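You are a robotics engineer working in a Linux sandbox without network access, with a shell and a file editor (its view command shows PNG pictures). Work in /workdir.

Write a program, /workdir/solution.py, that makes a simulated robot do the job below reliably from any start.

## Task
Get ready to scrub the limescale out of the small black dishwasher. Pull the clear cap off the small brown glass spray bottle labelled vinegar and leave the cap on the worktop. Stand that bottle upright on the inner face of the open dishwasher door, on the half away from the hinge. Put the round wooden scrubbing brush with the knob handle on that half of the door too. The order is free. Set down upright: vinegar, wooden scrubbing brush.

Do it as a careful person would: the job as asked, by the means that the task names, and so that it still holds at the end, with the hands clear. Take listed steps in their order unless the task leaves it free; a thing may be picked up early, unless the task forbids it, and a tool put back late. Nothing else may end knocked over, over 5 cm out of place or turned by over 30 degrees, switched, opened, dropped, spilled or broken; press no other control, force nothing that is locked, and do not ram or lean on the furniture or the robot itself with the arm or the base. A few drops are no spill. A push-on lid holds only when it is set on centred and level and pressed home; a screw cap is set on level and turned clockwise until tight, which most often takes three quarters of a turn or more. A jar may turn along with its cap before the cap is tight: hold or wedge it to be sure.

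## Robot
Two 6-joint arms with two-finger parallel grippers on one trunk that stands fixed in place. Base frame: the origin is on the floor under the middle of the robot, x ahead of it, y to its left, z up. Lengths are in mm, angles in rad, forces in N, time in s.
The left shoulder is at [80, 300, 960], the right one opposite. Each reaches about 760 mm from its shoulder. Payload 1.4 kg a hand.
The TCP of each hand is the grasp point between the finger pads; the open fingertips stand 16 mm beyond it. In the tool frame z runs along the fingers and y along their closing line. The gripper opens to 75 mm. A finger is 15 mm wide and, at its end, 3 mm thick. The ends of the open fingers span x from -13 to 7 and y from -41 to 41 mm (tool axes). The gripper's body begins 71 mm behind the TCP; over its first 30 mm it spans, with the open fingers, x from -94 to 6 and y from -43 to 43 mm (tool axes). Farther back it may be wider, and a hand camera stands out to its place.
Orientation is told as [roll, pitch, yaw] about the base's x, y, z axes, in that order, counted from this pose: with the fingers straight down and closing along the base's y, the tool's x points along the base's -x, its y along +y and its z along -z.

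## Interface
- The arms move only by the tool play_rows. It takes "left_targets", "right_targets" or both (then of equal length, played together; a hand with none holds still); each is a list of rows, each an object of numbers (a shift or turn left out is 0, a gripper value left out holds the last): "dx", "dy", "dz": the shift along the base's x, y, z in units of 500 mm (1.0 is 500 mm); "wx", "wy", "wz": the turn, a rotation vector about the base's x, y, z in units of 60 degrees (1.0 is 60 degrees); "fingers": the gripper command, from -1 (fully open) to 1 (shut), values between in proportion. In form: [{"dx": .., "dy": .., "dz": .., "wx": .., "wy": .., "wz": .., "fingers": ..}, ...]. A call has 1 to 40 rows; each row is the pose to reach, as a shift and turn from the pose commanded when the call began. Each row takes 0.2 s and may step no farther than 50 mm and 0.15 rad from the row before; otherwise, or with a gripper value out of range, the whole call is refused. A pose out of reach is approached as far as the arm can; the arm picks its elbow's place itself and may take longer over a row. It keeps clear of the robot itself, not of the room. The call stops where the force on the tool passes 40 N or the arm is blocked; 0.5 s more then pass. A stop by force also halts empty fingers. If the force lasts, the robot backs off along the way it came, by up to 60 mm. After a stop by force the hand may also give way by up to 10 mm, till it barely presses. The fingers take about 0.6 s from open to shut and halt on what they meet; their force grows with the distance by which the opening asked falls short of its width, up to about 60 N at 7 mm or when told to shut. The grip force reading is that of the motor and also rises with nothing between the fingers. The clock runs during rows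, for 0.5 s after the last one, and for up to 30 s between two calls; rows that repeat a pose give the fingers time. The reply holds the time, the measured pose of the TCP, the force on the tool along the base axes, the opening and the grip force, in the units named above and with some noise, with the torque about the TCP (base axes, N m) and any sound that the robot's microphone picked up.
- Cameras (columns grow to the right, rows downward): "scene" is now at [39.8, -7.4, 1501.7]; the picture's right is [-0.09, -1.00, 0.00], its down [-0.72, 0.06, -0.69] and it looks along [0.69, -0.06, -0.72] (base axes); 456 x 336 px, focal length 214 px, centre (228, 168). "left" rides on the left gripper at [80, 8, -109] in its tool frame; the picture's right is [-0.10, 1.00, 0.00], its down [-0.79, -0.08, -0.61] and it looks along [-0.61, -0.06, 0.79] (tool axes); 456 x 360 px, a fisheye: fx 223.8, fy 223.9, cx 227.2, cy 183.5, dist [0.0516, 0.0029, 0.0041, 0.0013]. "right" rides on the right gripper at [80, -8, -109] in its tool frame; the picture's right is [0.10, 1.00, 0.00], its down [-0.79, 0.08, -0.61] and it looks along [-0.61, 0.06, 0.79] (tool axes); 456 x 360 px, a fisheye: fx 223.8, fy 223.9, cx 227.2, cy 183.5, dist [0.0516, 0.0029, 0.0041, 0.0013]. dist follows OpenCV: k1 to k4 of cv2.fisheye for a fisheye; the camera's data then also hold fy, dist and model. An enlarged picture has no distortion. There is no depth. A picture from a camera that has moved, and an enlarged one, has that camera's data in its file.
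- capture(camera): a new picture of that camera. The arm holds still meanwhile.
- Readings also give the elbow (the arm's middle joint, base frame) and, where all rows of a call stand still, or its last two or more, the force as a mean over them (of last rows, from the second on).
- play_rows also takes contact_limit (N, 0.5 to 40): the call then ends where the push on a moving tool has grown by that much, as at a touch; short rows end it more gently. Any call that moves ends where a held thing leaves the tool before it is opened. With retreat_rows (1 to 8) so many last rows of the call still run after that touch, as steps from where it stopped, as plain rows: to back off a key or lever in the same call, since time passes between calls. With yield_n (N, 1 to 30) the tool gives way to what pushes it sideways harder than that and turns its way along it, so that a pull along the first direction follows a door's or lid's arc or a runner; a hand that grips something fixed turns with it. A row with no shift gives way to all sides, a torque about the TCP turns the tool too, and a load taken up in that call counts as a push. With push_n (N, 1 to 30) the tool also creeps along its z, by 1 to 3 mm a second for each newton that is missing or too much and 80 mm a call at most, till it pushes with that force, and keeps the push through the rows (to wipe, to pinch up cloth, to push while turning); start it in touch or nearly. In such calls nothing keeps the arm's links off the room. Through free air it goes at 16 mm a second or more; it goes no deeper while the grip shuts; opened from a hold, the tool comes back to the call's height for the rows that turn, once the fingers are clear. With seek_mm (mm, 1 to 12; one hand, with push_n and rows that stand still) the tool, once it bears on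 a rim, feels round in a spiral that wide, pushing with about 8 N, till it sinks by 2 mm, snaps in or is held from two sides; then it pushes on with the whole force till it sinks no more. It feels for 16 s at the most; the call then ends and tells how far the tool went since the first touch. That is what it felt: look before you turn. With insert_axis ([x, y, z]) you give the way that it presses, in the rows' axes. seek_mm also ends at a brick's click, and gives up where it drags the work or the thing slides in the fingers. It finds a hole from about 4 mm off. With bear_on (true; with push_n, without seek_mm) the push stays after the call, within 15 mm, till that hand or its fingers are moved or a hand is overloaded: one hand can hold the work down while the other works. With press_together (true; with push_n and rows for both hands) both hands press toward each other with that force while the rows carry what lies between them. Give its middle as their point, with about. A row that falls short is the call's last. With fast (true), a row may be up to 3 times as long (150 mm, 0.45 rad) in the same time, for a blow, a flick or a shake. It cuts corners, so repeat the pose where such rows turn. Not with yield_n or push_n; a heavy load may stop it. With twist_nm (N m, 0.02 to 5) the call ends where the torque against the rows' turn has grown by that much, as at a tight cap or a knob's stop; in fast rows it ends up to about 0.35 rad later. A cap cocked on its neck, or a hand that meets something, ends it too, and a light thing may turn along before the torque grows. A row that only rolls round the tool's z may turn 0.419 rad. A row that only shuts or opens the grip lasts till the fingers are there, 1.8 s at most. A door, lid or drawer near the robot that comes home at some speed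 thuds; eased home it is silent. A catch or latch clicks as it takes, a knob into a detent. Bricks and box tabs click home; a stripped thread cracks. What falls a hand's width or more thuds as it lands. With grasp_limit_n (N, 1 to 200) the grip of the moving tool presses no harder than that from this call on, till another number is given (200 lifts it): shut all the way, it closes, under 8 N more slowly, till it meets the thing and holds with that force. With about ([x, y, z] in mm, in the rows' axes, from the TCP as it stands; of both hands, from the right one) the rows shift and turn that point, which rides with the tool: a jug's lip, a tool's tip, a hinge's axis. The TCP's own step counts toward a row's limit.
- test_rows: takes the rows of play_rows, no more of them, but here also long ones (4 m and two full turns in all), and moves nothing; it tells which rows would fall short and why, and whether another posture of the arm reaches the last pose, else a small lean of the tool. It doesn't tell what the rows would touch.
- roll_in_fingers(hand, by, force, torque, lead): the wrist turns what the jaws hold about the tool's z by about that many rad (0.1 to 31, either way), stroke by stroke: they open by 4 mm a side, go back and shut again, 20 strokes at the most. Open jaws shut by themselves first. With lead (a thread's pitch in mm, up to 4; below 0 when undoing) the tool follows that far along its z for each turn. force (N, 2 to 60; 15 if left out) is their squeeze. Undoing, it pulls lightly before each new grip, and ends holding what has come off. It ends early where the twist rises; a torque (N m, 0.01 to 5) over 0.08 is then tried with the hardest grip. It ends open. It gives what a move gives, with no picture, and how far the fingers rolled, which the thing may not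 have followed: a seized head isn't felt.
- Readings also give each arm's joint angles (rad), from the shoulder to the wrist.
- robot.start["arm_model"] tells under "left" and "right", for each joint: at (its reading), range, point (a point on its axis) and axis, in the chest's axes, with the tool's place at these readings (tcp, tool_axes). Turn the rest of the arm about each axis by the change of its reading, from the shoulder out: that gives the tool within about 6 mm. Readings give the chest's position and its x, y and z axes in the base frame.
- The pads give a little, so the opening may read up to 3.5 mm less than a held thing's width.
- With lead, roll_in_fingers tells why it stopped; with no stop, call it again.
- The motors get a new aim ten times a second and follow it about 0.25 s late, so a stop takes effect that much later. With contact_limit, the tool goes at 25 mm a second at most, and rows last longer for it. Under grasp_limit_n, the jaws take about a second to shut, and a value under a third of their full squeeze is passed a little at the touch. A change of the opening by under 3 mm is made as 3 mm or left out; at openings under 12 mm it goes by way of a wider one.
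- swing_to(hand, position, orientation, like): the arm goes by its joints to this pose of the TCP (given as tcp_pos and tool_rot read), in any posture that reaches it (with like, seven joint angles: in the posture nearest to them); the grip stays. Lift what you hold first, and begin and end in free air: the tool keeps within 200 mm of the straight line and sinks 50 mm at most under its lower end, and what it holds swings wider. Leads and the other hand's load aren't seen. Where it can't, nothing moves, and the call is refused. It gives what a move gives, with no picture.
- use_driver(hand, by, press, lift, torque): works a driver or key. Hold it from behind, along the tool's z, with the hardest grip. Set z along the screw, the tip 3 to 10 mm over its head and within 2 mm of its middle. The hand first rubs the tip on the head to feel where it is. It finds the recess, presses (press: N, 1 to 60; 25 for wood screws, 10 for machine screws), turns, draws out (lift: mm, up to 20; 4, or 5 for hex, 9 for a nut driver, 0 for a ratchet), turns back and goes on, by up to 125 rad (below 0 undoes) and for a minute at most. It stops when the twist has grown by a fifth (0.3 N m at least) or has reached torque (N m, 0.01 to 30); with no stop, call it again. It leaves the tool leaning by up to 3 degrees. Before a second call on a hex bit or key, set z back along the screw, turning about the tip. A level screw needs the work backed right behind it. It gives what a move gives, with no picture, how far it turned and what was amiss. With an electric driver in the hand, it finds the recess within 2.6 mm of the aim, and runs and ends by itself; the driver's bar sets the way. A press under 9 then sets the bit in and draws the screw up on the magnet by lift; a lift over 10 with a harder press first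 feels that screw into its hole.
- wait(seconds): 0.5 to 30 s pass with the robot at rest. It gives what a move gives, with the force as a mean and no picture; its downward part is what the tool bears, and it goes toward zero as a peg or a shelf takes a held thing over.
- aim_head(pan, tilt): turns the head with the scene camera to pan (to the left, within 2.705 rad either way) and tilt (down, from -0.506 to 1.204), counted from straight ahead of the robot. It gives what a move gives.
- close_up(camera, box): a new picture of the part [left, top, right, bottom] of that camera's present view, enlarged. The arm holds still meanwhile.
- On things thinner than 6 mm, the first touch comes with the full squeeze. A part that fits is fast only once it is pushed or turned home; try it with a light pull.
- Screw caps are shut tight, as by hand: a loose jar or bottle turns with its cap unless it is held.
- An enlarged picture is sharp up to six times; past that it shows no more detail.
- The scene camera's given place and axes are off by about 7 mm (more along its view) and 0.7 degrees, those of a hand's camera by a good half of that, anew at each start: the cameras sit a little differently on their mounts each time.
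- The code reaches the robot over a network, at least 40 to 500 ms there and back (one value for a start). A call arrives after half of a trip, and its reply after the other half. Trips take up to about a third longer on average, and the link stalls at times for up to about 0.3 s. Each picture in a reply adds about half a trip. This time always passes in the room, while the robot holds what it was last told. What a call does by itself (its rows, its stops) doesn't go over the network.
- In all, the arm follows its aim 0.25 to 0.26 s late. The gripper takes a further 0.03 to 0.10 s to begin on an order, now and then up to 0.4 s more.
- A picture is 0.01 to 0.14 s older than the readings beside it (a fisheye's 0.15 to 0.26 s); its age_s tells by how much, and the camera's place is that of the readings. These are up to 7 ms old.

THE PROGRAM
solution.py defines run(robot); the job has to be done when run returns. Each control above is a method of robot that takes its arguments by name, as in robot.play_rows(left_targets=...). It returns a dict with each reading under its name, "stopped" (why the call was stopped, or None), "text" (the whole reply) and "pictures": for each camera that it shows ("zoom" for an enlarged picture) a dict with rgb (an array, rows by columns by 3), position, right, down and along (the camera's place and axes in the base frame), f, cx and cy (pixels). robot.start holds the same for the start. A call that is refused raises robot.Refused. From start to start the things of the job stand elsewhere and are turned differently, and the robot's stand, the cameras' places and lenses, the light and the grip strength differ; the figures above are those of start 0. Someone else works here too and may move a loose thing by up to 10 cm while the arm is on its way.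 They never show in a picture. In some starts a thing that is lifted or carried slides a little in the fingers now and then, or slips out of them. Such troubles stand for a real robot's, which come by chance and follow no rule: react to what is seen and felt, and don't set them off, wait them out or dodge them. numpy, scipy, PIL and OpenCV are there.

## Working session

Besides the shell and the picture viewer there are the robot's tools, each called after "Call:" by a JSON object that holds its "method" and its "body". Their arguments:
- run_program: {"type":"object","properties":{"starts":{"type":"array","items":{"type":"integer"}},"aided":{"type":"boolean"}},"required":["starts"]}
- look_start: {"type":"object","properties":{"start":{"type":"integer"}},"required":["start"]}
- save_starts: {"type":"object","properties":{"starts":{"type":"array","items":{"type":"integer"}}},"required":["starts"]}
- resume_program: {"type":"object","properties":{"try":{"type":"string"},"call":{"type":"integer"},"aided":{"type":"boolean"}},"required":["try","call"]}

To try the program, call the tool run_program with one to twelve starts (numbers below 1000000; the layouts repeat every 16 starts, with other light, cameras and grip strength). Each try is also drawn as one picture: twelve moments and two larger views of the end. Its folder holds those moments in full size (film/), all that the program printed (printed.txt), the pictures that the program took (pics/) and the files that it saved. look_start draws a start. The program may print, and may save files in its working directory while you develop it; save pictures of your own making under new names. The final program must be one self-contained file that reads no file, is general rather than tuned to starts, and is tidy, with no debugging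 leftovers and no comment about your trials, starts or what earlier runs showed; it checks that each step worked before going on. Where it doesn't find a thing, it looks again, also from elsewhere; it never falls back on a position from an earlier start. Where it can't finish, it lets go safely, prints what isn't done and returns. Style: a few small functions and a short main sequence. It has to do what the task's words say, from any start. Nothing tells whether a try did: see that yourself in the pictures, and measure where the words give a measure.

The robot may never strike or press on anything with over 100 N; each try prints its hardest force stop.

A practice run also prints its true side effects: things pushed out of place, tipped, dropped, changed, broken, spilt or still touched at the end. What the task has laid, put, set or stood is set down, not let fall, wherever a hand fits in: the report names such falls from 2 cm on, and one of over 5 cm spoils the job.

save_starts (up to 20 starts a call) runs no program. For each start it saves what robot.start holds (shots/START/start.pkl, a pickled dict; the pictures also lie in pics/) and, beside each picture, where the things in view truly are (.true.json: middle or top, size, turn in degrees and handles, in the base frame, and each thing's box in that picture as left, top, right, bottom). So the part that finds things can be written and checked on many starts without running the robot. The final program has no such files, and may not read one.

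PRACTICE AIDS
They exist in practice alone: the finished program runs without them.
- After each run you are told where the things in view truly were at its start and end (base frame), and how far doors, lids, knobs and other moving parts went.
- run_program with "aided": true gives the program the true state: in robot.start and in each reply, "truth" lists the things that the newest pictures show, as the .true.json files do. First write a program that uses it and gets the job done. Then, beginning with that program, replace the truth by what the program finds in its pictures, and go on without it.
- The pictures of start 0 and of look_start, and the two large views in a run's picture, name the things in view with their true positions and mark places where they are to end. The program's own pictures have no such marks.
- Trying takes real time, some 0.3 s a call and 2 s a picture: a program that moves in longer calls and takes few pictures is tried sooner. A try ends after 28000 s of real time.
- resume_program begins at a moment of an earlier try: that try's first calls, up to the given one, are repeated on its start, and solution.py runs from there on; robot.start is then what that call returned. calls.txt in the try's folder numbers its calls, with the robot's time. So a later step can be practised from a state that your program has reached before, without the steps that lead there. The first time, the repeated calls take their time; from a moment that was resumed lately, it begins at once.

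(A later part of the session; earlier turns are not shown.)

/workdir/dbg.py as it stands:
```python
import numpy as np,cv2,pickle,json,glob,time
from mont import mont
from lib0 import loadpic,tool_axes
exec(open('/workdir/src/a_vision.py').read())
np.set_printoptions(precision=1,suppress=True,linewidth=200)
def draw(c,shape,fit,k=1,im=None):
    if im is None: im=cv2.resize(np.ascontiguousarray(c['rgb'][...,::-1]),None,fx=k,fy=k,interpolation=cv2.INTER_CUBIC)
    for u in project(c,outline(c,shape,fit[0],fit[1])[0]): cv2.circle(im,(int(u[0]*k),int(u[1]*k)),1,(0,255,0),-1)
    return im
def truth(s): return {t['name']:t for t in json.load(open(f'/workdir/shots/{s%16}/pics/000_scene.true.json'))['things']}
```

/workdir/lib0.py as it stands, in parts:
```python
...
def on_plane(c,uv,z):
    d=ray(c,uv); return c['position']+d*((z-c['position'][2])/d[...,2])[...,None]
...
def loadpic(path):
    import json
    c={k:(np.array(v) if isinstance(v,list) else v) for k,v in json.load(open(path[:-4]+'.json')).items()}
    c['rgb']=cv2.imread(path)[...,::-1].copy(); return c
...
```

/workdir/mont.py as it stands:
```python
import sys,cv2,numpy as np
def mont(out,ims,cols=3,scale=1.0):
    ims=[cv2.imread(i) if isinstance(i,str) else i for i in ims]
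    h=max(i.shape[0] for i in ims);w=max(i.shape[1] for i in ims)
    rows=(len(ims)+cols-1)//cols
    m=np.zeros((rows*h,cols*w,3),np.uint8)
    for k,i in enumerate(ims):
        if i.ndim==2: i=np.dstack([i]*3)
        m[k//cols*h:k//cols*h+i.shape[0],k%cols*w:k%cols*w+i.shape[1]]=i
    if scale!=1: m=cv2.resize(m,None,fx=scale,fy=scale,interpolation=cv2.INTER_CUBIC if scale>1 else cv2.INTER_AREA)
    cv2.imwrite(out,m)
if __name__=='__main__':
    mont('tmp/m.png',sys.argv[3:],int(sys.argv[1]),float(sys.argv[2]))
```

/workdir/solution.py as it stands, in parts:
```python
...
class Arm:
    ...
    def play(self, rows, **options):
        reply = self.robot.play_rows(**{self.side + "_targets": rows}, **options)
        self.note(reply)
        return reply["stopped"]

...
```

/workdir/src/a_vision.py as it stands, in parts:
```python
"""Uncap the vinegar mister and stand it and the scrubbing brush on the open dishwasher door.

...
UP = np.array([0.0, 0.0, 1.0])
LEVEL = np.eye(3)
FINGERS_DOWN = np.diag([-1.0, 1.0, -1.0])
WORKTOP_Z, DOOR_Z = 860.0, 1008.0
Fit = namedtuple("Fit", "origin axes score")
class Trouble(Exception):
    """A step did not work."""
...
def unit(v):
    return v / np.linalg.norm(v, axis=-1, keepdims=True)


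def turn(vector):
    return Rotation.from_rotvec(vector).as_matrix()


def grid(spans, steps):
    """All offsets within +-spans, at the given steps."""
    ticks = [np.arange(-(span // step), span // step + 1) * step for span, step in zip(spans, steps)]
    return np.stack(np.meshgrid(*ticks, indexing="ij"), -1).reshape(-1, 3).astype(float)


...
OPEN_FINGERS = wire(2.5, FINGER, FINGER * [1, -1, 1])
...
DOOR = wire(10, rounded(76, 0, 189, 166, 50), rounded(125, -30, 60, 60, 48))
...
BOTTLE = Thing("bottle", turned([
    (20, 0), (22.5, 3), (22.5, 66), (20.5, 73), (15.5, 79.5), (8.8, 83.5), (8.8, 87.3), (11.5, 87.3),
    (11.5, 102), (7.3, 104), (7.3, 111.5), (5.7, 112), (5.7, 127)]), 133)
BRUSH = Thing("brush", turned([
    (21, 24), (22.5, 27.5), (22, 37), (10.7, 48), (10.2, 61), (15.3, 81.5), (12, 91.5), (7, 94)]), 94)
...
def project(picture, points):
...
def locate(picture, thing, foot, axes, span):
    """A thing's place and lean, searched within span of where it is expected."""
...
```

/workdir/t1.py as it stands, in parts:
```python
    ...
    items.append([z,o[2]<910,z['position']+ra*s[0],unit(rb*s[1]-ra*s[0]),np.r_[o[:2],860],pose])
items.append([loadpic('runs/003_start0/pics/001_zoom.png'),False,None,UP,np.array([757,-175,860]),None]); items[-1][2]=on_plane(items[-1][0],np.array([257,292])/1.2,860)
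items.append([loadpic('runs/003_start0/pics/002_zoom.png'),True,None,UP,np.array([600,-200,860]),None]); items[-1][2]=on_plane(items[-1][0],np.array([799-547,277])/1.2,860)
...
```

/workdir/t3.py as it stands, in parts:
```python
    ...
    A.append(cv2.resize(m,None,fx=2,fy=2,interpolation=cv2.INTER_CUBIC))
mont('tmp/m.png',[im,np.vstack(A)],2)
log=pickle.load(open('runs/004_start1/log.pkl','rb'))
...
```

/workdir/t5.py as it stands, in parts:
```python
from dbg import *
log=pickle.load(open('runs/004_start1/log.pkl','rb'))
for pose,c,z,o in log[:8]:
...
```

```bash
cd /workdir; cat > src/b_arm.py <<'E'


# ---------------------------------------------------------------- the head and the arms

class Head:
    """The scene camera."""

    def __init__(self, robot):
        self.robot, self.view = robot, robot.start["pictures"]["scene"]

    def face(self, point):
        x, y, z = point - self.view["position"]
        self.robot.aim_head(pan=float(np.arctan2(y, x)), tilt=float(min(np.arctan2(-z, np.hypot(x, y)), 1.2)))
        self.view = self.robot.capture(camera="scene")["pictures"]["scene"]

    def zoom(self, point, radius):
        """A close-up of what lies within radius of point."""
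        size = np.array(self.view["rgb"].shape[1::-1])
        half = size / size[1] * radius * self.view["f"] / ((point - self.view["position"]) @ self.view["along"])
        half = np.clip(half, size / 12, size / 2)
        middle = np.clip(project(self.view, point), half, size - half)
        box = [int(v) for v in np.r_[middle - half, middle + half]]
        return self.robot.close_up(camera="scene", box=box)["pictures"]["zoom"]


def attitude(heading, dip):
    """Tool axes with the closing line level."""
    return Rotation.from_euler("yz", [dip - 90, heading], degrees=True).as_matrix() @ FINGERS_DOWN


def ahead(axes):
    """The level direction in which the fingers point."""
    return unit(axes[:, 2] * [1, 1, 0])


class Arm:
    """One arm with its gripper and camera. Its moves are reckoned from where it is read to be."""

    def __init__(self, robot, side):
        self.robot, self.side = robot, side
        self.base = np.add(robot.start["chest position"], robot.start["arm_model"][side]["point"][0])
        self.mount_error = np.zeros(3)
        self.note(robot.start)

    def note(self, reply):
        self.place = np.array(reply[self.side + "_tcp_pos"])
        self.axes = Rotation.from_euler("xyz", reply[self.side + "_tool_rot"]).as_matrix() @ FINGERS_DOWN
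        self.gap = reply[self.side + "_finger_gap"]
        self.force = np.array(reply[self.side + "_ft_force"])

    def play(self, rows, **options):
        reply = self.robot.play_rows(**{self.side + "_targets": rows}, **options)
        self.note(reply)
        return reply["stopped"]

    def shift(self, by, spin=(0, 0, 0), step=30, **options):
        count = min(38, 1 + int(max(np.linalg.norm(by) / step, np.linalg.norm(spin) / 0.1)))
        whole = np.r_[np.divide(by, 500), np.divide(spin, np.pi / 3)]
        shares = [*np.arange(1, count + 1) / count, 1]
        return self.play([dict(zip(("dx", "dy", "dz", "wx", "wy", "wz"), (whole * share).tolist()))
                          for share in shares], **options)

    def move(self, place, axes=None, step=30):
        axes = self.axes if axes is None else axes
        stopped = self.shift(place - self.place, Rotation.from_matrix(axes @ self.axes.T).as_rotvec(), step)
        if stopped:
            raise Trouble(f"the {self.side} arm was stopped: {stopped}")

    def settle(self, place, axes, within=1.2):
        """Move, and make up for the joints' sag and friction."""
        for _ in range(6):
            self.move(place, axes, step=15)
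            if np.linalg.norm(place - self.place) < within:
                break

    def open(self, gap=75):
        self.play([{"fingers": 1 - gap / 37.5}] * 2)

    def shut(self, force):
        self.play([{"fingers": 1}] * 3, grasp_limit_n=force)

    def look(self):
        """A picture whose camera stands where it truly is relative to the fingers as read."""
        picture = self.robot.capture(camera=self.side)["pictures"][self.side]
        return dict(picture, position=picture["position"] - self.axes @ self.mount_error)

    def calibrate(self):
        """Measure the camera's mounting from the open fingers in its picture."""
        self.open()
        fit = match(self.look(), OPEN_FINGERS, self.place, [self.axes], grid([15] * 3, [1.5] * 3),
                    [5, 5, 5, 0.005, 0.005, 0.005])
        if fit.score < 0.5:
            raise Trouble(f"the {self.side} camera does not show its fingers")
        self.mount_error += (fit.origin - self.place) @ self.axes

    def bearing(self, point):
        return np.degrees(np.arctan2(*(point - self.base)[1::-1]))

    def reaching_dip(self, point, steepest):
        """The steepest dip, up to the given one, at which the arm gets to point straight out from its base."""
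        for dip in np.arange(steepest, 0, -1):
            wrist = point - attitude(self.bearing(point), dip) @ [44, 0, 240] - self.base
            if np.hypot(np.hypot(*wrist[:2]) - 20, wrist[2] - 41) < 510:
                return dip
        return 0
E
cat > src/c_task.py <<'E'


# ---------------------------------------------------------------- the job
WORKTOP_VIEW = np.array([640.0, -220.0, WORKTOP_Z])
MEETING = np.array([310.0, -30.0, 1020.0])


def park(arm):
    if arm.side == "right":
        arm.move(np.array([400.0, -480.0, 1130.0]), attitude(-28, 25))
    else:
        arm.move(np.array([330.0, 520.0, 1150.0]), attitude(30, 35))


def find_door(head):
    middle = np.array([530.0, 220.0, DOOR_Z])
    head.face(middle)
    return match(head.zoom(middle + [70, 0, 0], 280), DOOR, middle, [LEVEL], grid([180, 200, 0], [4, 4, 1]), [10, 10, 0, 0, 0, 0.03])


def find_on_worktop(head, thing):
    rough = match(head.zoom(WORKTOP_VIEW + 40 * UP, 260), thing.shape, WORKTOP_VIEW, [LEVEL], grid([240, 260, 0], [3, 3, 1]), [10, 10, 0, 0, 0, 0])
    return match(head.zoom(rough.origin + 50 * UP, 100), thing.shape, rough.origin, [LEVEL], grid([20, 20, 0], [1.5, 1.5, 1]), [10, 10, 0, 0, 0, 0])


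def close_in(arm, thing, fit, height, axes, backs=(70, 30, 0)):
    span = 40
    for back in backs:
        arm.settle(fit.origin + fit.axes[:, 2] * height - ahead(axes) * back, axes, within=1.2 + back / 15)
        fit = locate(arm.look(), thing, fit.origin, fit.axes, span)
        if fit.score < 0.4:
            raise Trouble("lost")
        axes = turn(ahead(axes) * -(axes[:, 1] @ fit.axes[:, 2])) @ axes
        span = 12
    arm.settle(fit.origin + fit.axes[:, 2] * height, axes)
    return fit


def lower(arm, head, thing, spot, height):
    head.face(spot)
    for _ in range(2):
        foot = arm.place - height * UP
        fit = locate(head.zoom(foot + 40 * UP, 110), thing, foot, LEVEL, 45)
        held = locate(arm.look(), thing, foot, LEVEL, 15)
        arm.settle(arm.place + (spot - fit.origin) * [1, 1, 0], arm.axes, 3)
    descend(arm, fit.origin[2] - spot[2] + 25)


def descend(arm, most):
    still = 0
    for i in range(int(most / 4)):
        z = arm.place[2]
        arm.shift(-4 * UP)
        still = still + 1 if z - arm.place[2] < 1.5 and i > 3 else 0
        if still >= 3:
            break
    arm.shift(8 * UP)
    arm.open(min(75, arm.gap + 30))
    arm.move(arm.place - 60 * ahead(arm.axes) + 20 * UP, step=15)


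def run(robot):
    head, left, right = Head(robot), Arm(robot, "left"), Arm(robot, "right")
    right.move(right.place * [0, 1, 0] + [340, 0, 990])
    park(right)
    left.move(np.array([240, left.place[1], max(left.place[2], 900)]))
    left.move(np.array([240, left.place[1], 1030]))
    park(left)
    right.calibrate()
    left.calibrate()
    door = find_door(head)
    head.face(WORKTOP_VIEW)
    brush = find_on_worktop(head, BRUSH)
    find_on_worktop(head, BOTTLE)
    spot = door.origin + door.axes @ [-15, -72, 0]
    axes = attitude(right.bearing(brush.origin), 18)
    right.open(60)
    right.move(brush.origin + 200 * UP - 90 * ahead(axes), axes)
    close_in(right, BRUSH, Fit(brush.origin + 20 * UP, LEVEL, 0), 76, axes)
    right.shut(40)
    right.move(right.place * [1, 1, 0] + 1140 * UP)
    over = spot * [1, 1, 0] + 1140 * UP
    right.move(over, attitude(right.bearing(over), right.reaching_dip(over, 18)) @ axes.T @ right.axes)
    lower(right, head, BRUSH, spot, 76)
    right.move(right.place + 40 * UP - 40 * ahead(right.axes))
    park(right)
    head.face(WORKTOP_VIEW)
    bottle = find_on_worktop(head, BOTTLE)
    axes = attitude(right.bearing(bottle.origin), right.reaching_dip(bottle.origin + 120 * UP, 20))
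    right.open(55)
    right.move(bottle.origin + 200 * UP - 90 * ahead(axes), axes)
    close_in(right, BOTTLE, Fit(bottle.origin + 20 * UP, LEVEL, 0), 95, axes)
    right.shut(50)
    right.move(right.place + 60 * UP - 25 * ahead(axes), step=15)
    right.settle(MEETING + 95 * UP, turn(UP * np.radians(60 - right.bearing(bottle.origin))) @ right.axes, 4)
    held = locate(right.look(), BOTTLE, right.place - 95 * UP, LEVEL, 15)
    left.move(np.array([280.0, 150.0, 1140.0]), attitude(-60, 20))
    head.face(MEETING + 80 * UP)
    close_in(left, BOTTLE, held, 50, attitude(-75, 15))
    left.shut(60)
    head.zoom(MEETING + 80 * UP, 100)
    right.open(50)
    right.move(right.place - 40 * ahead(right.axes) + 20 * UP, step=15)
    close_in(right, BOTTLE, held, 121, attitude(60, 45), (35, 0))
    right.shut(25)
    head.zoom(MEETING + 80 * UP, 100)
    z = right.place[2] - left.place[2]
    for _ in range(16):
        reply = robot.play_rows(left_targets=[{"dz": -0.008}] * 2, right_targets=[{"dz": 0.008}] * 2)
        left.note(reply), right.note(reply)
        if right.place[2] - left.place[2] - z > 45:
            break
    head.zoom(MEETING + 80 * UP, 100)
    right.look(), left.look()
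    right.move(right.place - 60 * ahead(right.axes) + 10 * UP)
    right.move(brush.origin + 75 * UP, attitude(right.bearing(brush.origin), 45))
    descend(right, 80)
    park(right)
    spot = door.origin + door.axes @ [-12, 50, 0]
    left.move(left.place * [1, 1, 0] + 1200 * UP)
    axes = turn(UP * np.radians(75)) @ left.axes
    left.move(spot * [1, 1, 0] + 1200 * UP, axes)
    left.move(spot + 110 * UP, axes)
    lower(left, head, BOTTLE, spot, 50)
    left.move(left.place + 80 * UP - 20 * ahead(left.axes))
    park(left)
    head.face(np.array([550, 0, 950]))
E
cat > src/z_debug.py <<'E'


# DEBUG
import pickle as _pk, traceback as _tb
_run, _match, _LOG = run, match, []
class _Spy:
    def __init__(s, r): s._r = r; s.start = r.start; s.Refused = r.Refused; s.n = 0
    def __getattr__(s, name):
        def f(**k):
            s.n += 1
            r = getattr(s._r, name)(**k)
            for p in r["pictures"].values(): p["call"] = s.n
            _LOG.append(("call", s.n, name, k, {a: b for a, b in r.items() if a != "pictures"}, [x.name for x in _tb.extract_stack()[:-1]]))
            return r
        return f
def match(picture, shape, origin, attitudes, offsets, slack):
    fit = _match(picture, shape, origin, attitudes, offsets, slack)
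    name = [k for k, v in globals().items() if v is shape or (isinstance(v, Thing) and v.shape is shape)][0]
    _LOG.append(("fit", picture.get("call", 0), name, {a: b for a, b in picture.items() if a != "rgb"}, tuple(fit), origin))
    return fit
_print = print
def print(*a): _LOG.append(("print", 0, " ".join(map(str, a)))); _print(*a)
def run(robot):
    try: _run(_Spy(robot))
    finally: _pk.dump(_LOG, open("log.pkl", "wb"))
E
cat > mk.sh <<'E'
cd /workdir; cat src/a_vision.py src/b_arm.py src/c_task.py > solution.py; [ "$1" = final ] || cat src/z_debug.py >> solution.py; python3 -c "import solution"; wc -l solution.py
E
cat > show.py <<'E'
# show.py RUN [from to] [f]: log listing ; writes tmp/m.png with fits when 'p' given
import sys
from dbg import *
def rundir(a): return sorted(glob.glob(f'/workdir/runs/{a}*'))[-1]
def tr(r):
    return {t['name']:t for t in r.get('truth',[])}
NAMES={'BOTTLE':'vinegar mister','BRUSH':'wooden scrubbing brush','CAP':'vinegar mister cap'}
def pic(d,e):
    c=dict(e[3]); c['rgb']=cv2.imread(glob.glob(f'{d}/pics/{e[1]:03d}_*.png')[0])[...,::-1].copy(); return c
if __name__=='__main__':
    d=rundir(sys.argv[1]); mode=sys.argv[2]; lo,hi=(int(sys.argv[3]),int(sys.argv[4])) if len(sys.argv)>3 else (0,9999)
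    L=pickle.load(open(d+'/log.pkl','rb')); T={}; ims=[]
    for e in L:
        if e[0]=='call': T.update(tr(e[4])); n=e[1]
        if not lo<=n<=hi: continue
        if e[0]=='print': print('   PRINT',n,e[2])
        if e[0]=='call' and 'c' in mode and e[2] in('play_rows','wait'):
            r=e[4]; s=f"{e[1]} {[x for x in e[5] if x not in ('play','shift','move')][-1][:7]}"
            for h in ('left','right'):
                if h+'_targets' in e[3] or e[2]=='wait':
                    row=e[3].get(h+'_targets',[{}])[-1]
                    f=lambda v,p=1:','.join(f'{x:.{p}f}' for x in v)
                    s+=f" {h[0].upper()} d{f([row.get(k,0)*500 for k in ('dx','dy','dz')],0)} p{f(r[h+'_tcp_pos'])} r{f(np.degrees(r[h+'_tool_rot']))} F{f(r.get(h+'_mean force',r[h+'_ft_force']))} g{r[h+'_finger_gap']}"
            print(s,r['stopped'] or '',*[k[:30]+str(v)[:70] for k,v in r.items() if 'reach' in k or 'sound' in k or 'hear' in k])
        if e[0]=='fit':
            o,ax,sc=e[4]; t=T.get(NAMES.get(e[2]))
            if 'f' in mode: print('  FIT',e[1],e[2],'hand' if 'dist' in e[3] else 'head',o,'d',o-e[5],'lean',np.degrees(ax[:2,2]),round(sc,2),*(('true',t['centre'][:2]+t['foot_top_z'][:1],t['tilt']) if t else ()))
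            if 'p' in mode:
                c=pic(d,e); sh=globals()[e[2]]; im=draw(c,getattr(sh,'shape',sh),e[4])
                if 'dist' in c: im=np.ascontiguousarray(im[::-1,::-1])
                cv2.putText(im,f'{e[1]} {sc:.2f}',(5,20),0,.6,(0,255,255),2); ims.append(im)
    if ims: mont('tmp/m.png',ims,4 if len(ims)<=12 else 6,1 if len(ims)<=12 else .7)
E
sh mk.sh
```

```text
453 solution.py
```

Call:
{"method": "run_program", "body": {"starts": [0], "aided": true}}

```text
start 0: the program crashed; ended at 28 s after 26 calls; force stops 0; side effects: pot brush tipped; pot brush on the floor; picture: runs/005_start0/film.png
truly, at the start (base frame, mm): vinegar mister middle [757.0, -175.0, 915.0], turned -176.0 degrees; open dishwasher door top [555.0, 201.0, 1008.0], turned 0.0 degrees; wooden scrubbing brush middle [600.0, -200.0, 907.0], turned 0.0 degrees; dishwasher door middle [631.0, 200.0, 987.0], turned to 89.0 degrees (shut 0.0, open 89.0); vinegar mister cap middle [757.0, -175.0, 978.0], turned -176.0 degrees
truly, at the end (base frame, mm): vinegar mister middle [757.0, -175.0, 915.0], turned -176.0 degrees; open dishwasher door top [555.0, 201.0, 1008.0], turned 0.0 degrees; wooden scrubbing brush middle [743.0, 356.0, 29.0], turned -16.0 degrees; vinegar mister cap middle [757.0, -175.0, 978.0], turned -176.0 degrees; vinegar mister button middle [757.0, -175.0, 981.0], slid to -0.0 (shut 0.0, open 4.0); start key middle [533.0, 97.0, 966.0], slid to -0.0 (shut 0.0, open 2.0); power key middle [533.0, 132.0, 966.0], slid to -0.0 (shut 0.0, open 2.0); lid middle [830.0, 78.0, 812.0], turned 0.0 degrees; dishwasher door middle [631.0, 200.0, 987.0], turned to 89.0 degrees (shut 0.0, open 89.0); towel roll middle [916.0, -20.0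, 1051.0]; mustard jar middle [830.0, 78.0, 773.0], turned 0.0 degrees; top kitchen unit drawer middle [823.0, -375.0, 733.0], slid to 0.0 (shut 0.0, open 655.0); potted plant middle [374.0, 859.0, 1185.0], turned 0.0 degrees; sump cover middle [885.0, 173.0, 987.0], turned 0.0 degrees; spray arm middle [845.0, -520.0, 868.0], turned 84.0 degrees; pepper jar clip middle [818.0, 209.0, 787.0], turned to -0.0 degrees (shut 0.0, open 80.0)
truly, parts that move: dishwasher door turns from 0 (shut) to 89 (open) degrees: 89 at the start, 89 to 89 on the way, 89 at the end; vinegar mister button slides from 0 (shut) to 4 (open) mm: -0 at the start, -0 to -0 on the way, -0 at the end; top kitchen unit drawer slides from 0 (shut) to 655 (open) mm: 0 at the start, 0 to 0 on the way, 0 at the end; start key slides from 0 (shut) to 2 (open) mm: -0 at the start, -0 to -0 on the way, -0 at the end; power key slides from 0 (shut) to 2 (open) mm: -0 at the start, -0 to -0 on the way, -0 at the end; pepper jar clip turns from 0 (shut) to 80 (open) degrees: -0 at the start, -0 to -0 on the way, -0 at the end
Traceback (most recent call last):
  File "solution.py", line 452, in run
    try: _run(_Spy(robot))
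         ~~~~^^^^^^^^^^^^^
  File "solution.py", line 380, in run
    close_in(right, BRUSH, Fit(brush.origin + 20 * UP, LEVEL, 0), 76, axes)
    ~~~~~~~~^^^^^^^^^^^^^^^^^^^^^^^^^^^^^^^^^^^^^^^^^^^^^^^^^^^^^^^^^^^^^^^
  File "solution.py", line 333, in close_in
    raise Trouble("lost")
<run_path>.Trouble: lost
```

```bash
cd /workdir; python3 show.py 005 cfp
```

```text
1 run R d-57,0,106 p339.4,-301.3,986.1 r0.4,0.6,-0.1 F4.0,1.3,0.0 g75.0 
2 park R d61,-179,144 p401.2,-480.0,1132.6 r-1.3,-65.0,-26.6 F2.6,-0.4,2.3 g75.0 
3 run L d-67,0,15 p243.0,298.0,900.0 r-0.4,-0.6,-0.5 F3.5,0.3,0.8 g75.0 
4 run L d-3,0,130 p236.7,297.8,1028.7 r-0.4,-0.6,-0.7 F-2.1,0.6,-2.9 g75.0 
5 park L d93,222,121 p329.0,518.1,1150.5 r0.5,-54.2,29.5 F-0.5,-0.7,0.7 g75.0 
6 open R d0,0,0 p401.0,-480.1,1132.3 r-1.3,-65.0,-26.6 F2.3,-0.4,1.9 g75.0 
  FIT 7 OPEN_FINGERS hand [ 399.2 -480.6 1135.4] d [-1.8 -0.5  3.1] lean [ 46.1 -24.3] 0.99Traceback (most recent call last):
  File "/workdir/show.py", line 29, in <module>
    c=pic(d,e); sh=globals()[e[2]]; im=draw(c,getattr(sh,'shape',sh),e[4])
  File "/workdir/show.py", line 9, in pic
    c=dict(e[3]); c['rgb']=cv2.imread(glob.glob(f'{d}/pics/{e[1]:03d}_*.png')[0])[...,::-1].copy(); return c
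                                      ~~~~~~~~~~~~~~~~~~~~~~~~~~~~~~~~~~~~~~~^^^
IndexError: list index out of range
```

View /workdir/tmp/m.png

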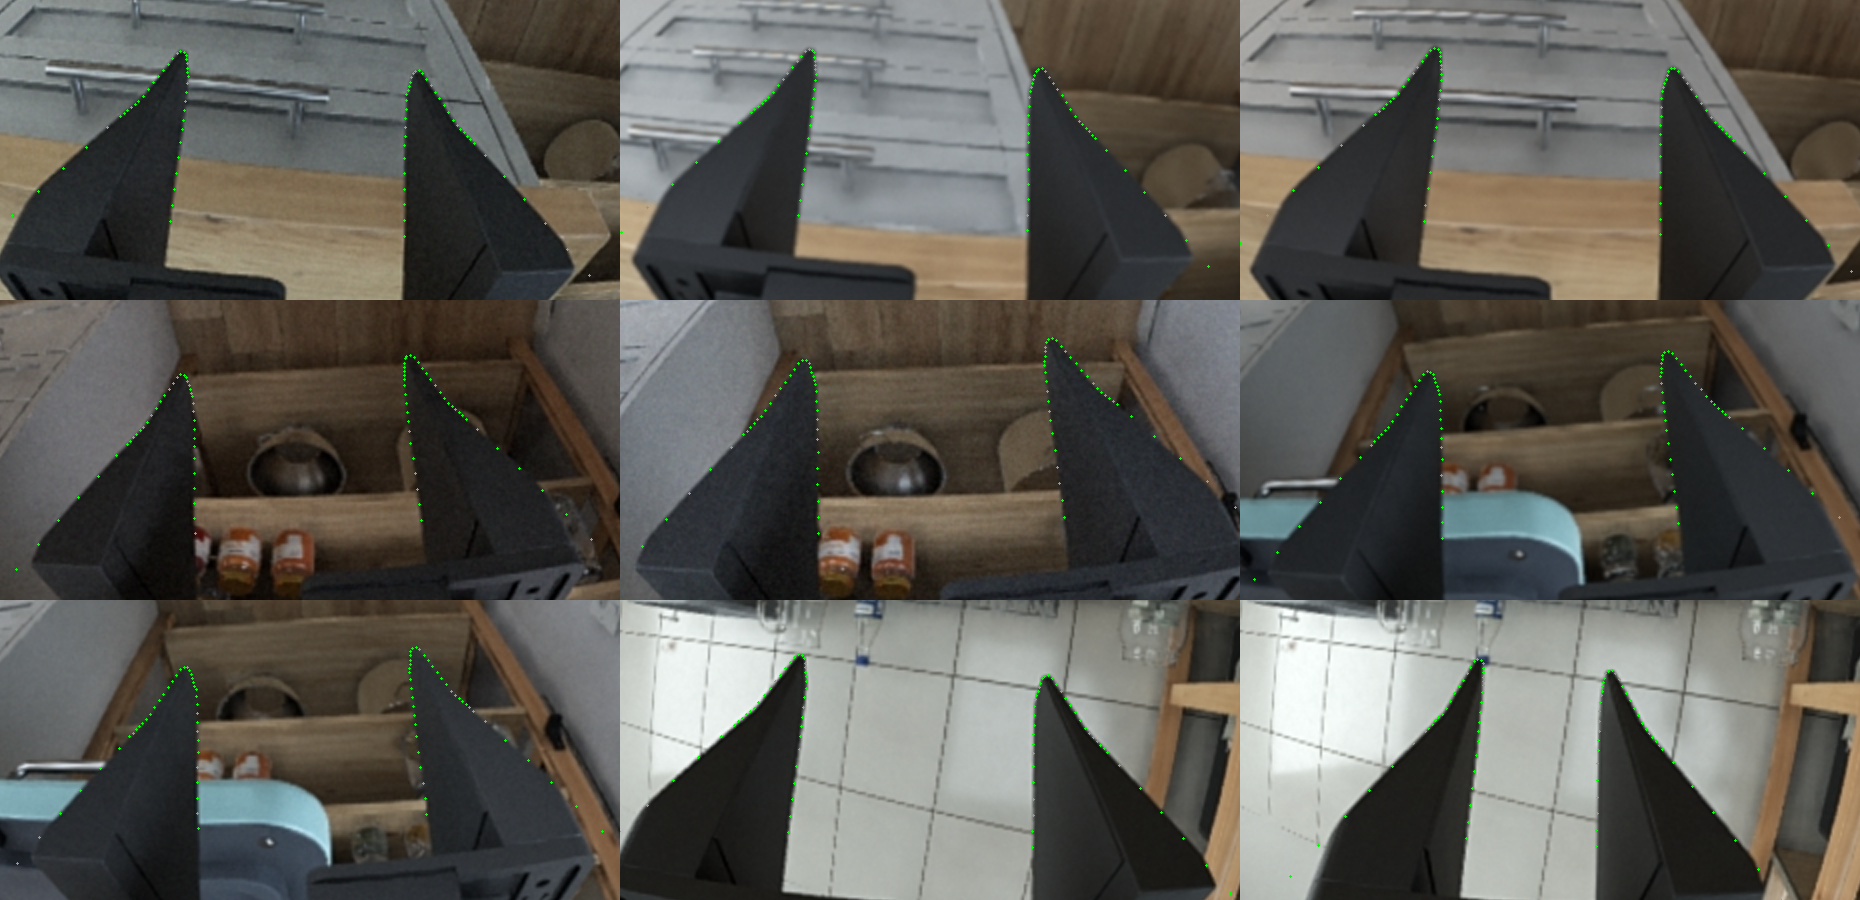

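```bash
cd /workdir; ls runs/005_start0 runs/005_start0/pics; python3 show.py 005 cf 8 99
```

```text
runs/005_start0:
calls.txt
film
film.png
log.pkl
pics
printed.txt
solution.py

runs/005_start0/pics:
000_left.json
000_left.png
000_right.json
000_right.png
000_scene.json
000_scene.png
009_right.json
009_right.png
011_left.json
011_left.png
013_scene.json
013_scene.png
014_zoom.json
014_zoom.png
016_scene.json
016_scene.png
017_zoom.json
017_zoom.png
018_zoom.json
018_zoom.png
019_zoom.json
019_zoom.png
020_zoom.json
020_zoom.png
026_right.json
026_right.png
029_right.json
029_right.png
8 open L d0,0,0 p328.8,518.4,1150.6 r0.5,-54.2,29.6 F-1.2,-1.9,-2.3 g75.0 
  FIT 9 OPEN_FINGERS hand [ 334.   518.1 1153.1] d [ 5.2 -0.3  2.5] lean [40.2 23.5] 0.92
  FIT 12 DOOR head [ 551.5  203.6 1008. ] d [ 21.5 -16.4   0. ] lean [0. 0.] 0.84
  FIT 15 BRUSH head [ 604.9 -198.1  860. ] d [-35.1  21.9   0. ] lean [0. 0.] 0.8 true [600.0, -200.0, 860.0] 0
  FIT 16 BRUSH head [ 604.9 -197.8  860. ] d [-0.1  0.3  0. ] lean [0. 0.] 0.79 true [600.0, -200.0, 860.0] 0
  FIT 17 BOTTLE head [ 761.1 -173.4  860. ] d [121.1  46.6   0. ] lean [0. 0.] 0.83 true [757.0, -175.0, 860.0] 0
  FIT 18 BOTTLE head [ 761.1 -173.4  860. ] d [-0.  0.  0.] lean [0. 0.] 0.82 true [757.0, -175.0, 860.0] 0
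19 open R d0,0,0 p400.8,-480.3,1132.1 r-1.0,-65.0,-26.9 F1.0,0.6,0.5 g60.0 
20 run R d116,266,-72 p513.0,-216.0,1057.4 r1.1,-71.9,8.8 F-4.4,-1.6,-0.8 g60.0 
21 settle R d23,5,-101 p539.7,-208.5,965.2 r0.4,-73.0,10.6 F-0.2,-0.6,2.0 g60.0 
22 settle R d-4,-2,-9 p536.9,-209.9,957.5 r0.3,-72.2,10.5 F-0.6,-0.2,2.0 g60.0 
  FIT 23 BRUSH hand [ 634.4 -162.2  856.6] d [ 29.5  35.6 -23.4] lean [-1.3  8.2] 0.42 true [526.0, -147.0, 860.0] 0
24 settle R d66,54,-26 p600.7,-156.3,929.5 r-24.8,-70.3,34.4 F-3.5,-1.7,0.0 g60.0 
25 settle R d2,1,2 p602.9,-155.4,932.3 r-24.9,-70.4,34.5 F-4.3,-3.0,0.5 g60.0  heardthud
  FIT 26 BRUSH hand [ 627.6 -165.7  846.1] d [ -6.8  -3.5 -10.5] lean [1.9 3.7] 0.36 true [744.0, 358.0, -10.0] 107
```

View /workdir/runs/005_start0/film.png

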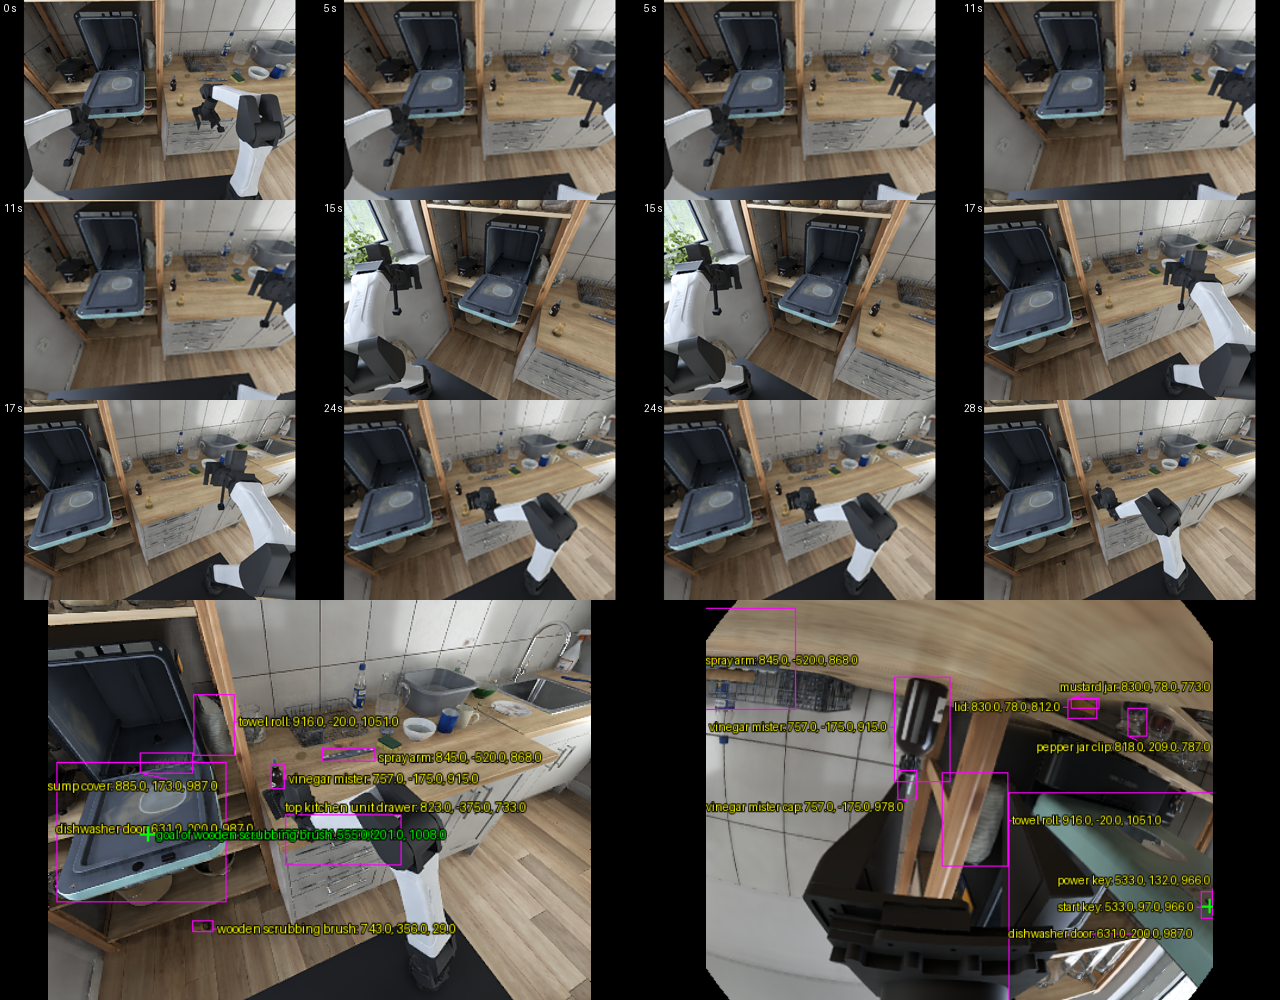

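```bash
cd /workdir; head -12 runs/005_start0/calls.txt; python3 - <<'E'
from lib0 import *
c=loadpic('runs/003_start0/pics/001_zoom.png'); print(on_plane(c,np.array([97,205])/1.2,860))
import re
s=open('src/z_debug.py').read()
s=s.replace('s.n = 0','s.n = 0; s.k = 0').replace('''for p in r["pictures"].values(): p["call"] = s.n''','''for p in r["pictures"].values(): p["call"] = s.n; p["k"] = s.k; s.k += 1''')
open('src/z_debug.py','w').write(s)
s=open('show.py').read()
s=s.replace("glob.glob(f'{d}/pics/{e[1]:03d}_*.png')[0]","sorted(f for f in glob.glob(f'{d}/pics/*.png') if '/000_' not in f)[c['k']]")
open('show.py','w').write(s)
s=open('src/c_task.py').read()
a=s.index('def find_on_worktop'); b=s.index('def close_in')
s=s[:a]+'''def find_on_worktop(head, thing):
    return match(head.zoom(WORKTOP_VIEW + 40 * UP, 260), thing.shape, WORKTOP_VIEW, [LEVEL], grid([240, 260, 0], [3, 3, 1]), [10, 10, 0, 0, 0, 0])


def hover(head, right, thing, dip):
    last = np.zeros(3)
    for _ in range(4):
        fit = find_on_worktop(head, thing)
        if np.linalg.norm(fit.origin - last) < 10:
            return fit, axes
        last = fit.origin
        axes = attitude(right.bearing(last), right.reaching_dip(last + 120 * UP, dip))
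        right.move(last + 235 * UP - 90 * ahead(axes), axes)


'''+s[b:]
s=s.replace('fit.score < 0.4','fit.score < 0.5')
s=s.replace('''    brush = find_on_worktop(head, BRUSH)
    find_on_worktop(head, BOTTLE)
''','''    brush, axes = hover(head, right, BRUSH, 18)
''').replace('''    axes = attitude(right.bearing(brush.origin), 18)
''','').replace('''    right.move(brush.origin + 200 * UP - 90 * ahead(axes), axes)
''','').replace('''    bottle = find_on_worktop(head, BOTTLE)
    axes = attitude(right.bearing(bottle.origin), right.reaching_dip(bottle.origin + 120 * UP, 20))
''','''    bottle, axes = hover(head, right, BOTTLE, 20)
''').replace('''    right.move(bottle.origin + 200 * UP - 90 * ahead(axes), axes)
''','')
open('src/c_task.py','w').write(s)
E
sh mk.sh
```

```text
1 1.7 s play_rows
2 5.1 s play_rows
3 6.4 s play_rows
4 8.2 s play_rows
5 11.1 s play_rows
6 12.1 s play_rows
7 12.1 s capture
8 13.3 s play_rows
9 13.4 s capture
10 15.0 s aim_head
11 15.0 s capture
12 15.1 s close_up
[836.26044849 -98.87122282 860.        ]
458 solution.py
```

Call:
{"method": "run_program", "body": {"starts": [0], "aided": true}}

```text
start 0: the program crashed; ended at 134 s after 114 calls; force stops 0; side effects: mister is still touched; picture: runs/006_start0/film.png
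truly, at the start (base frame, mm): vinegar mister middle [757.0, -175.0, 915.0], turned -176.0 degrees; open dishwasher door top [555.0, 201.0, 1008.0], turned 0.0 degrees; wooden scrubbing brush middle [600.0, -200.0, 907.0], turned 0.0 degrees; dishwasher door middle [631.0, 200.0, 987.0], turned to 89.0 degrees (shut 0.0, open 89.0); vinegar mister cap middle [757.0, -175.0, 978.0], turned -176.0 degrees
truly, at the end (base frame, mm): vinegar mister middle [299.0, -32.0, 1066.0], turned -127.0 degrees; open dishwasher door top [555.0, 201.0, 1008.0], turned 0.0 degrees; wooden scrubbing brush middle [529.0, 122.0, 1055.0], turned 31.0 degrees; vinegar mister button middle [303.0, -29.0, 1132.0], slid to -0.0 (shut 0.0, open 4.0); vinegar mister cap middle [303.0, -29.0, 1128.0], turned -127.0 degrees; dishwasher door middle [631.0, 201.0, 987.0], turned to 89.0 degrees (shut 0.0, open 89.0)
truly, parts that move: dishwasher door turns from 0 (shut) to 89 (open) degrees: 89 at the start, 89 to 89 on the way, 89 at the end; vinegar mister button slides from 0 (shut) to 4 (open) mm: -0 at the start, -0 to -0 on the way, -0 at the end; top kitchen unit drawer slides from 0 (shut) to 655 (open) mm: 0 at the start, 0 to 0 on the way, 0 at the end; start key slides from 0 (shut) to 2 (open) mm: -0 at the start, -0 to -0 on the way, -0 at the end; power key slides from 0 (shut) to 2 (open) mm: -0 at the start, -0 to -0 on the way, -0 at the end; second kitchen unit drawer slides from 0 (shut) to 655 (open) mm: 0 at the start, 0 to 0 on the way, 0 at the end; sign slider slides from 0 (shut) to 58 (open) mm: 0 at the start, 0 to 0 on the way, 0 at the end; tub light button slides from 0 (shut) to 2 (open) mm: -0 at the start, -0 to -0 on the way, -0 at the end
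Traceback (most recent call last):
  File "solution.py", line 457, in run
    try: _run(_Spy(robot))
         ~~~~^^^^^^^^^^^^^
  File "solution.py", line 410, in run
    close_in(right, BOTTLE, held, 121, attitude(60, 45), (35, 0))
    ~~~~~~~~^^^^^^^^^^^^^^^^^^^^^^^^^^^^^^^^^^^^^^^^^^^^^^^^^^^^^
  File "solution.py", line 343, in close_in
    raise Trouble("lost")
<run_path>.Trouble: lost
```

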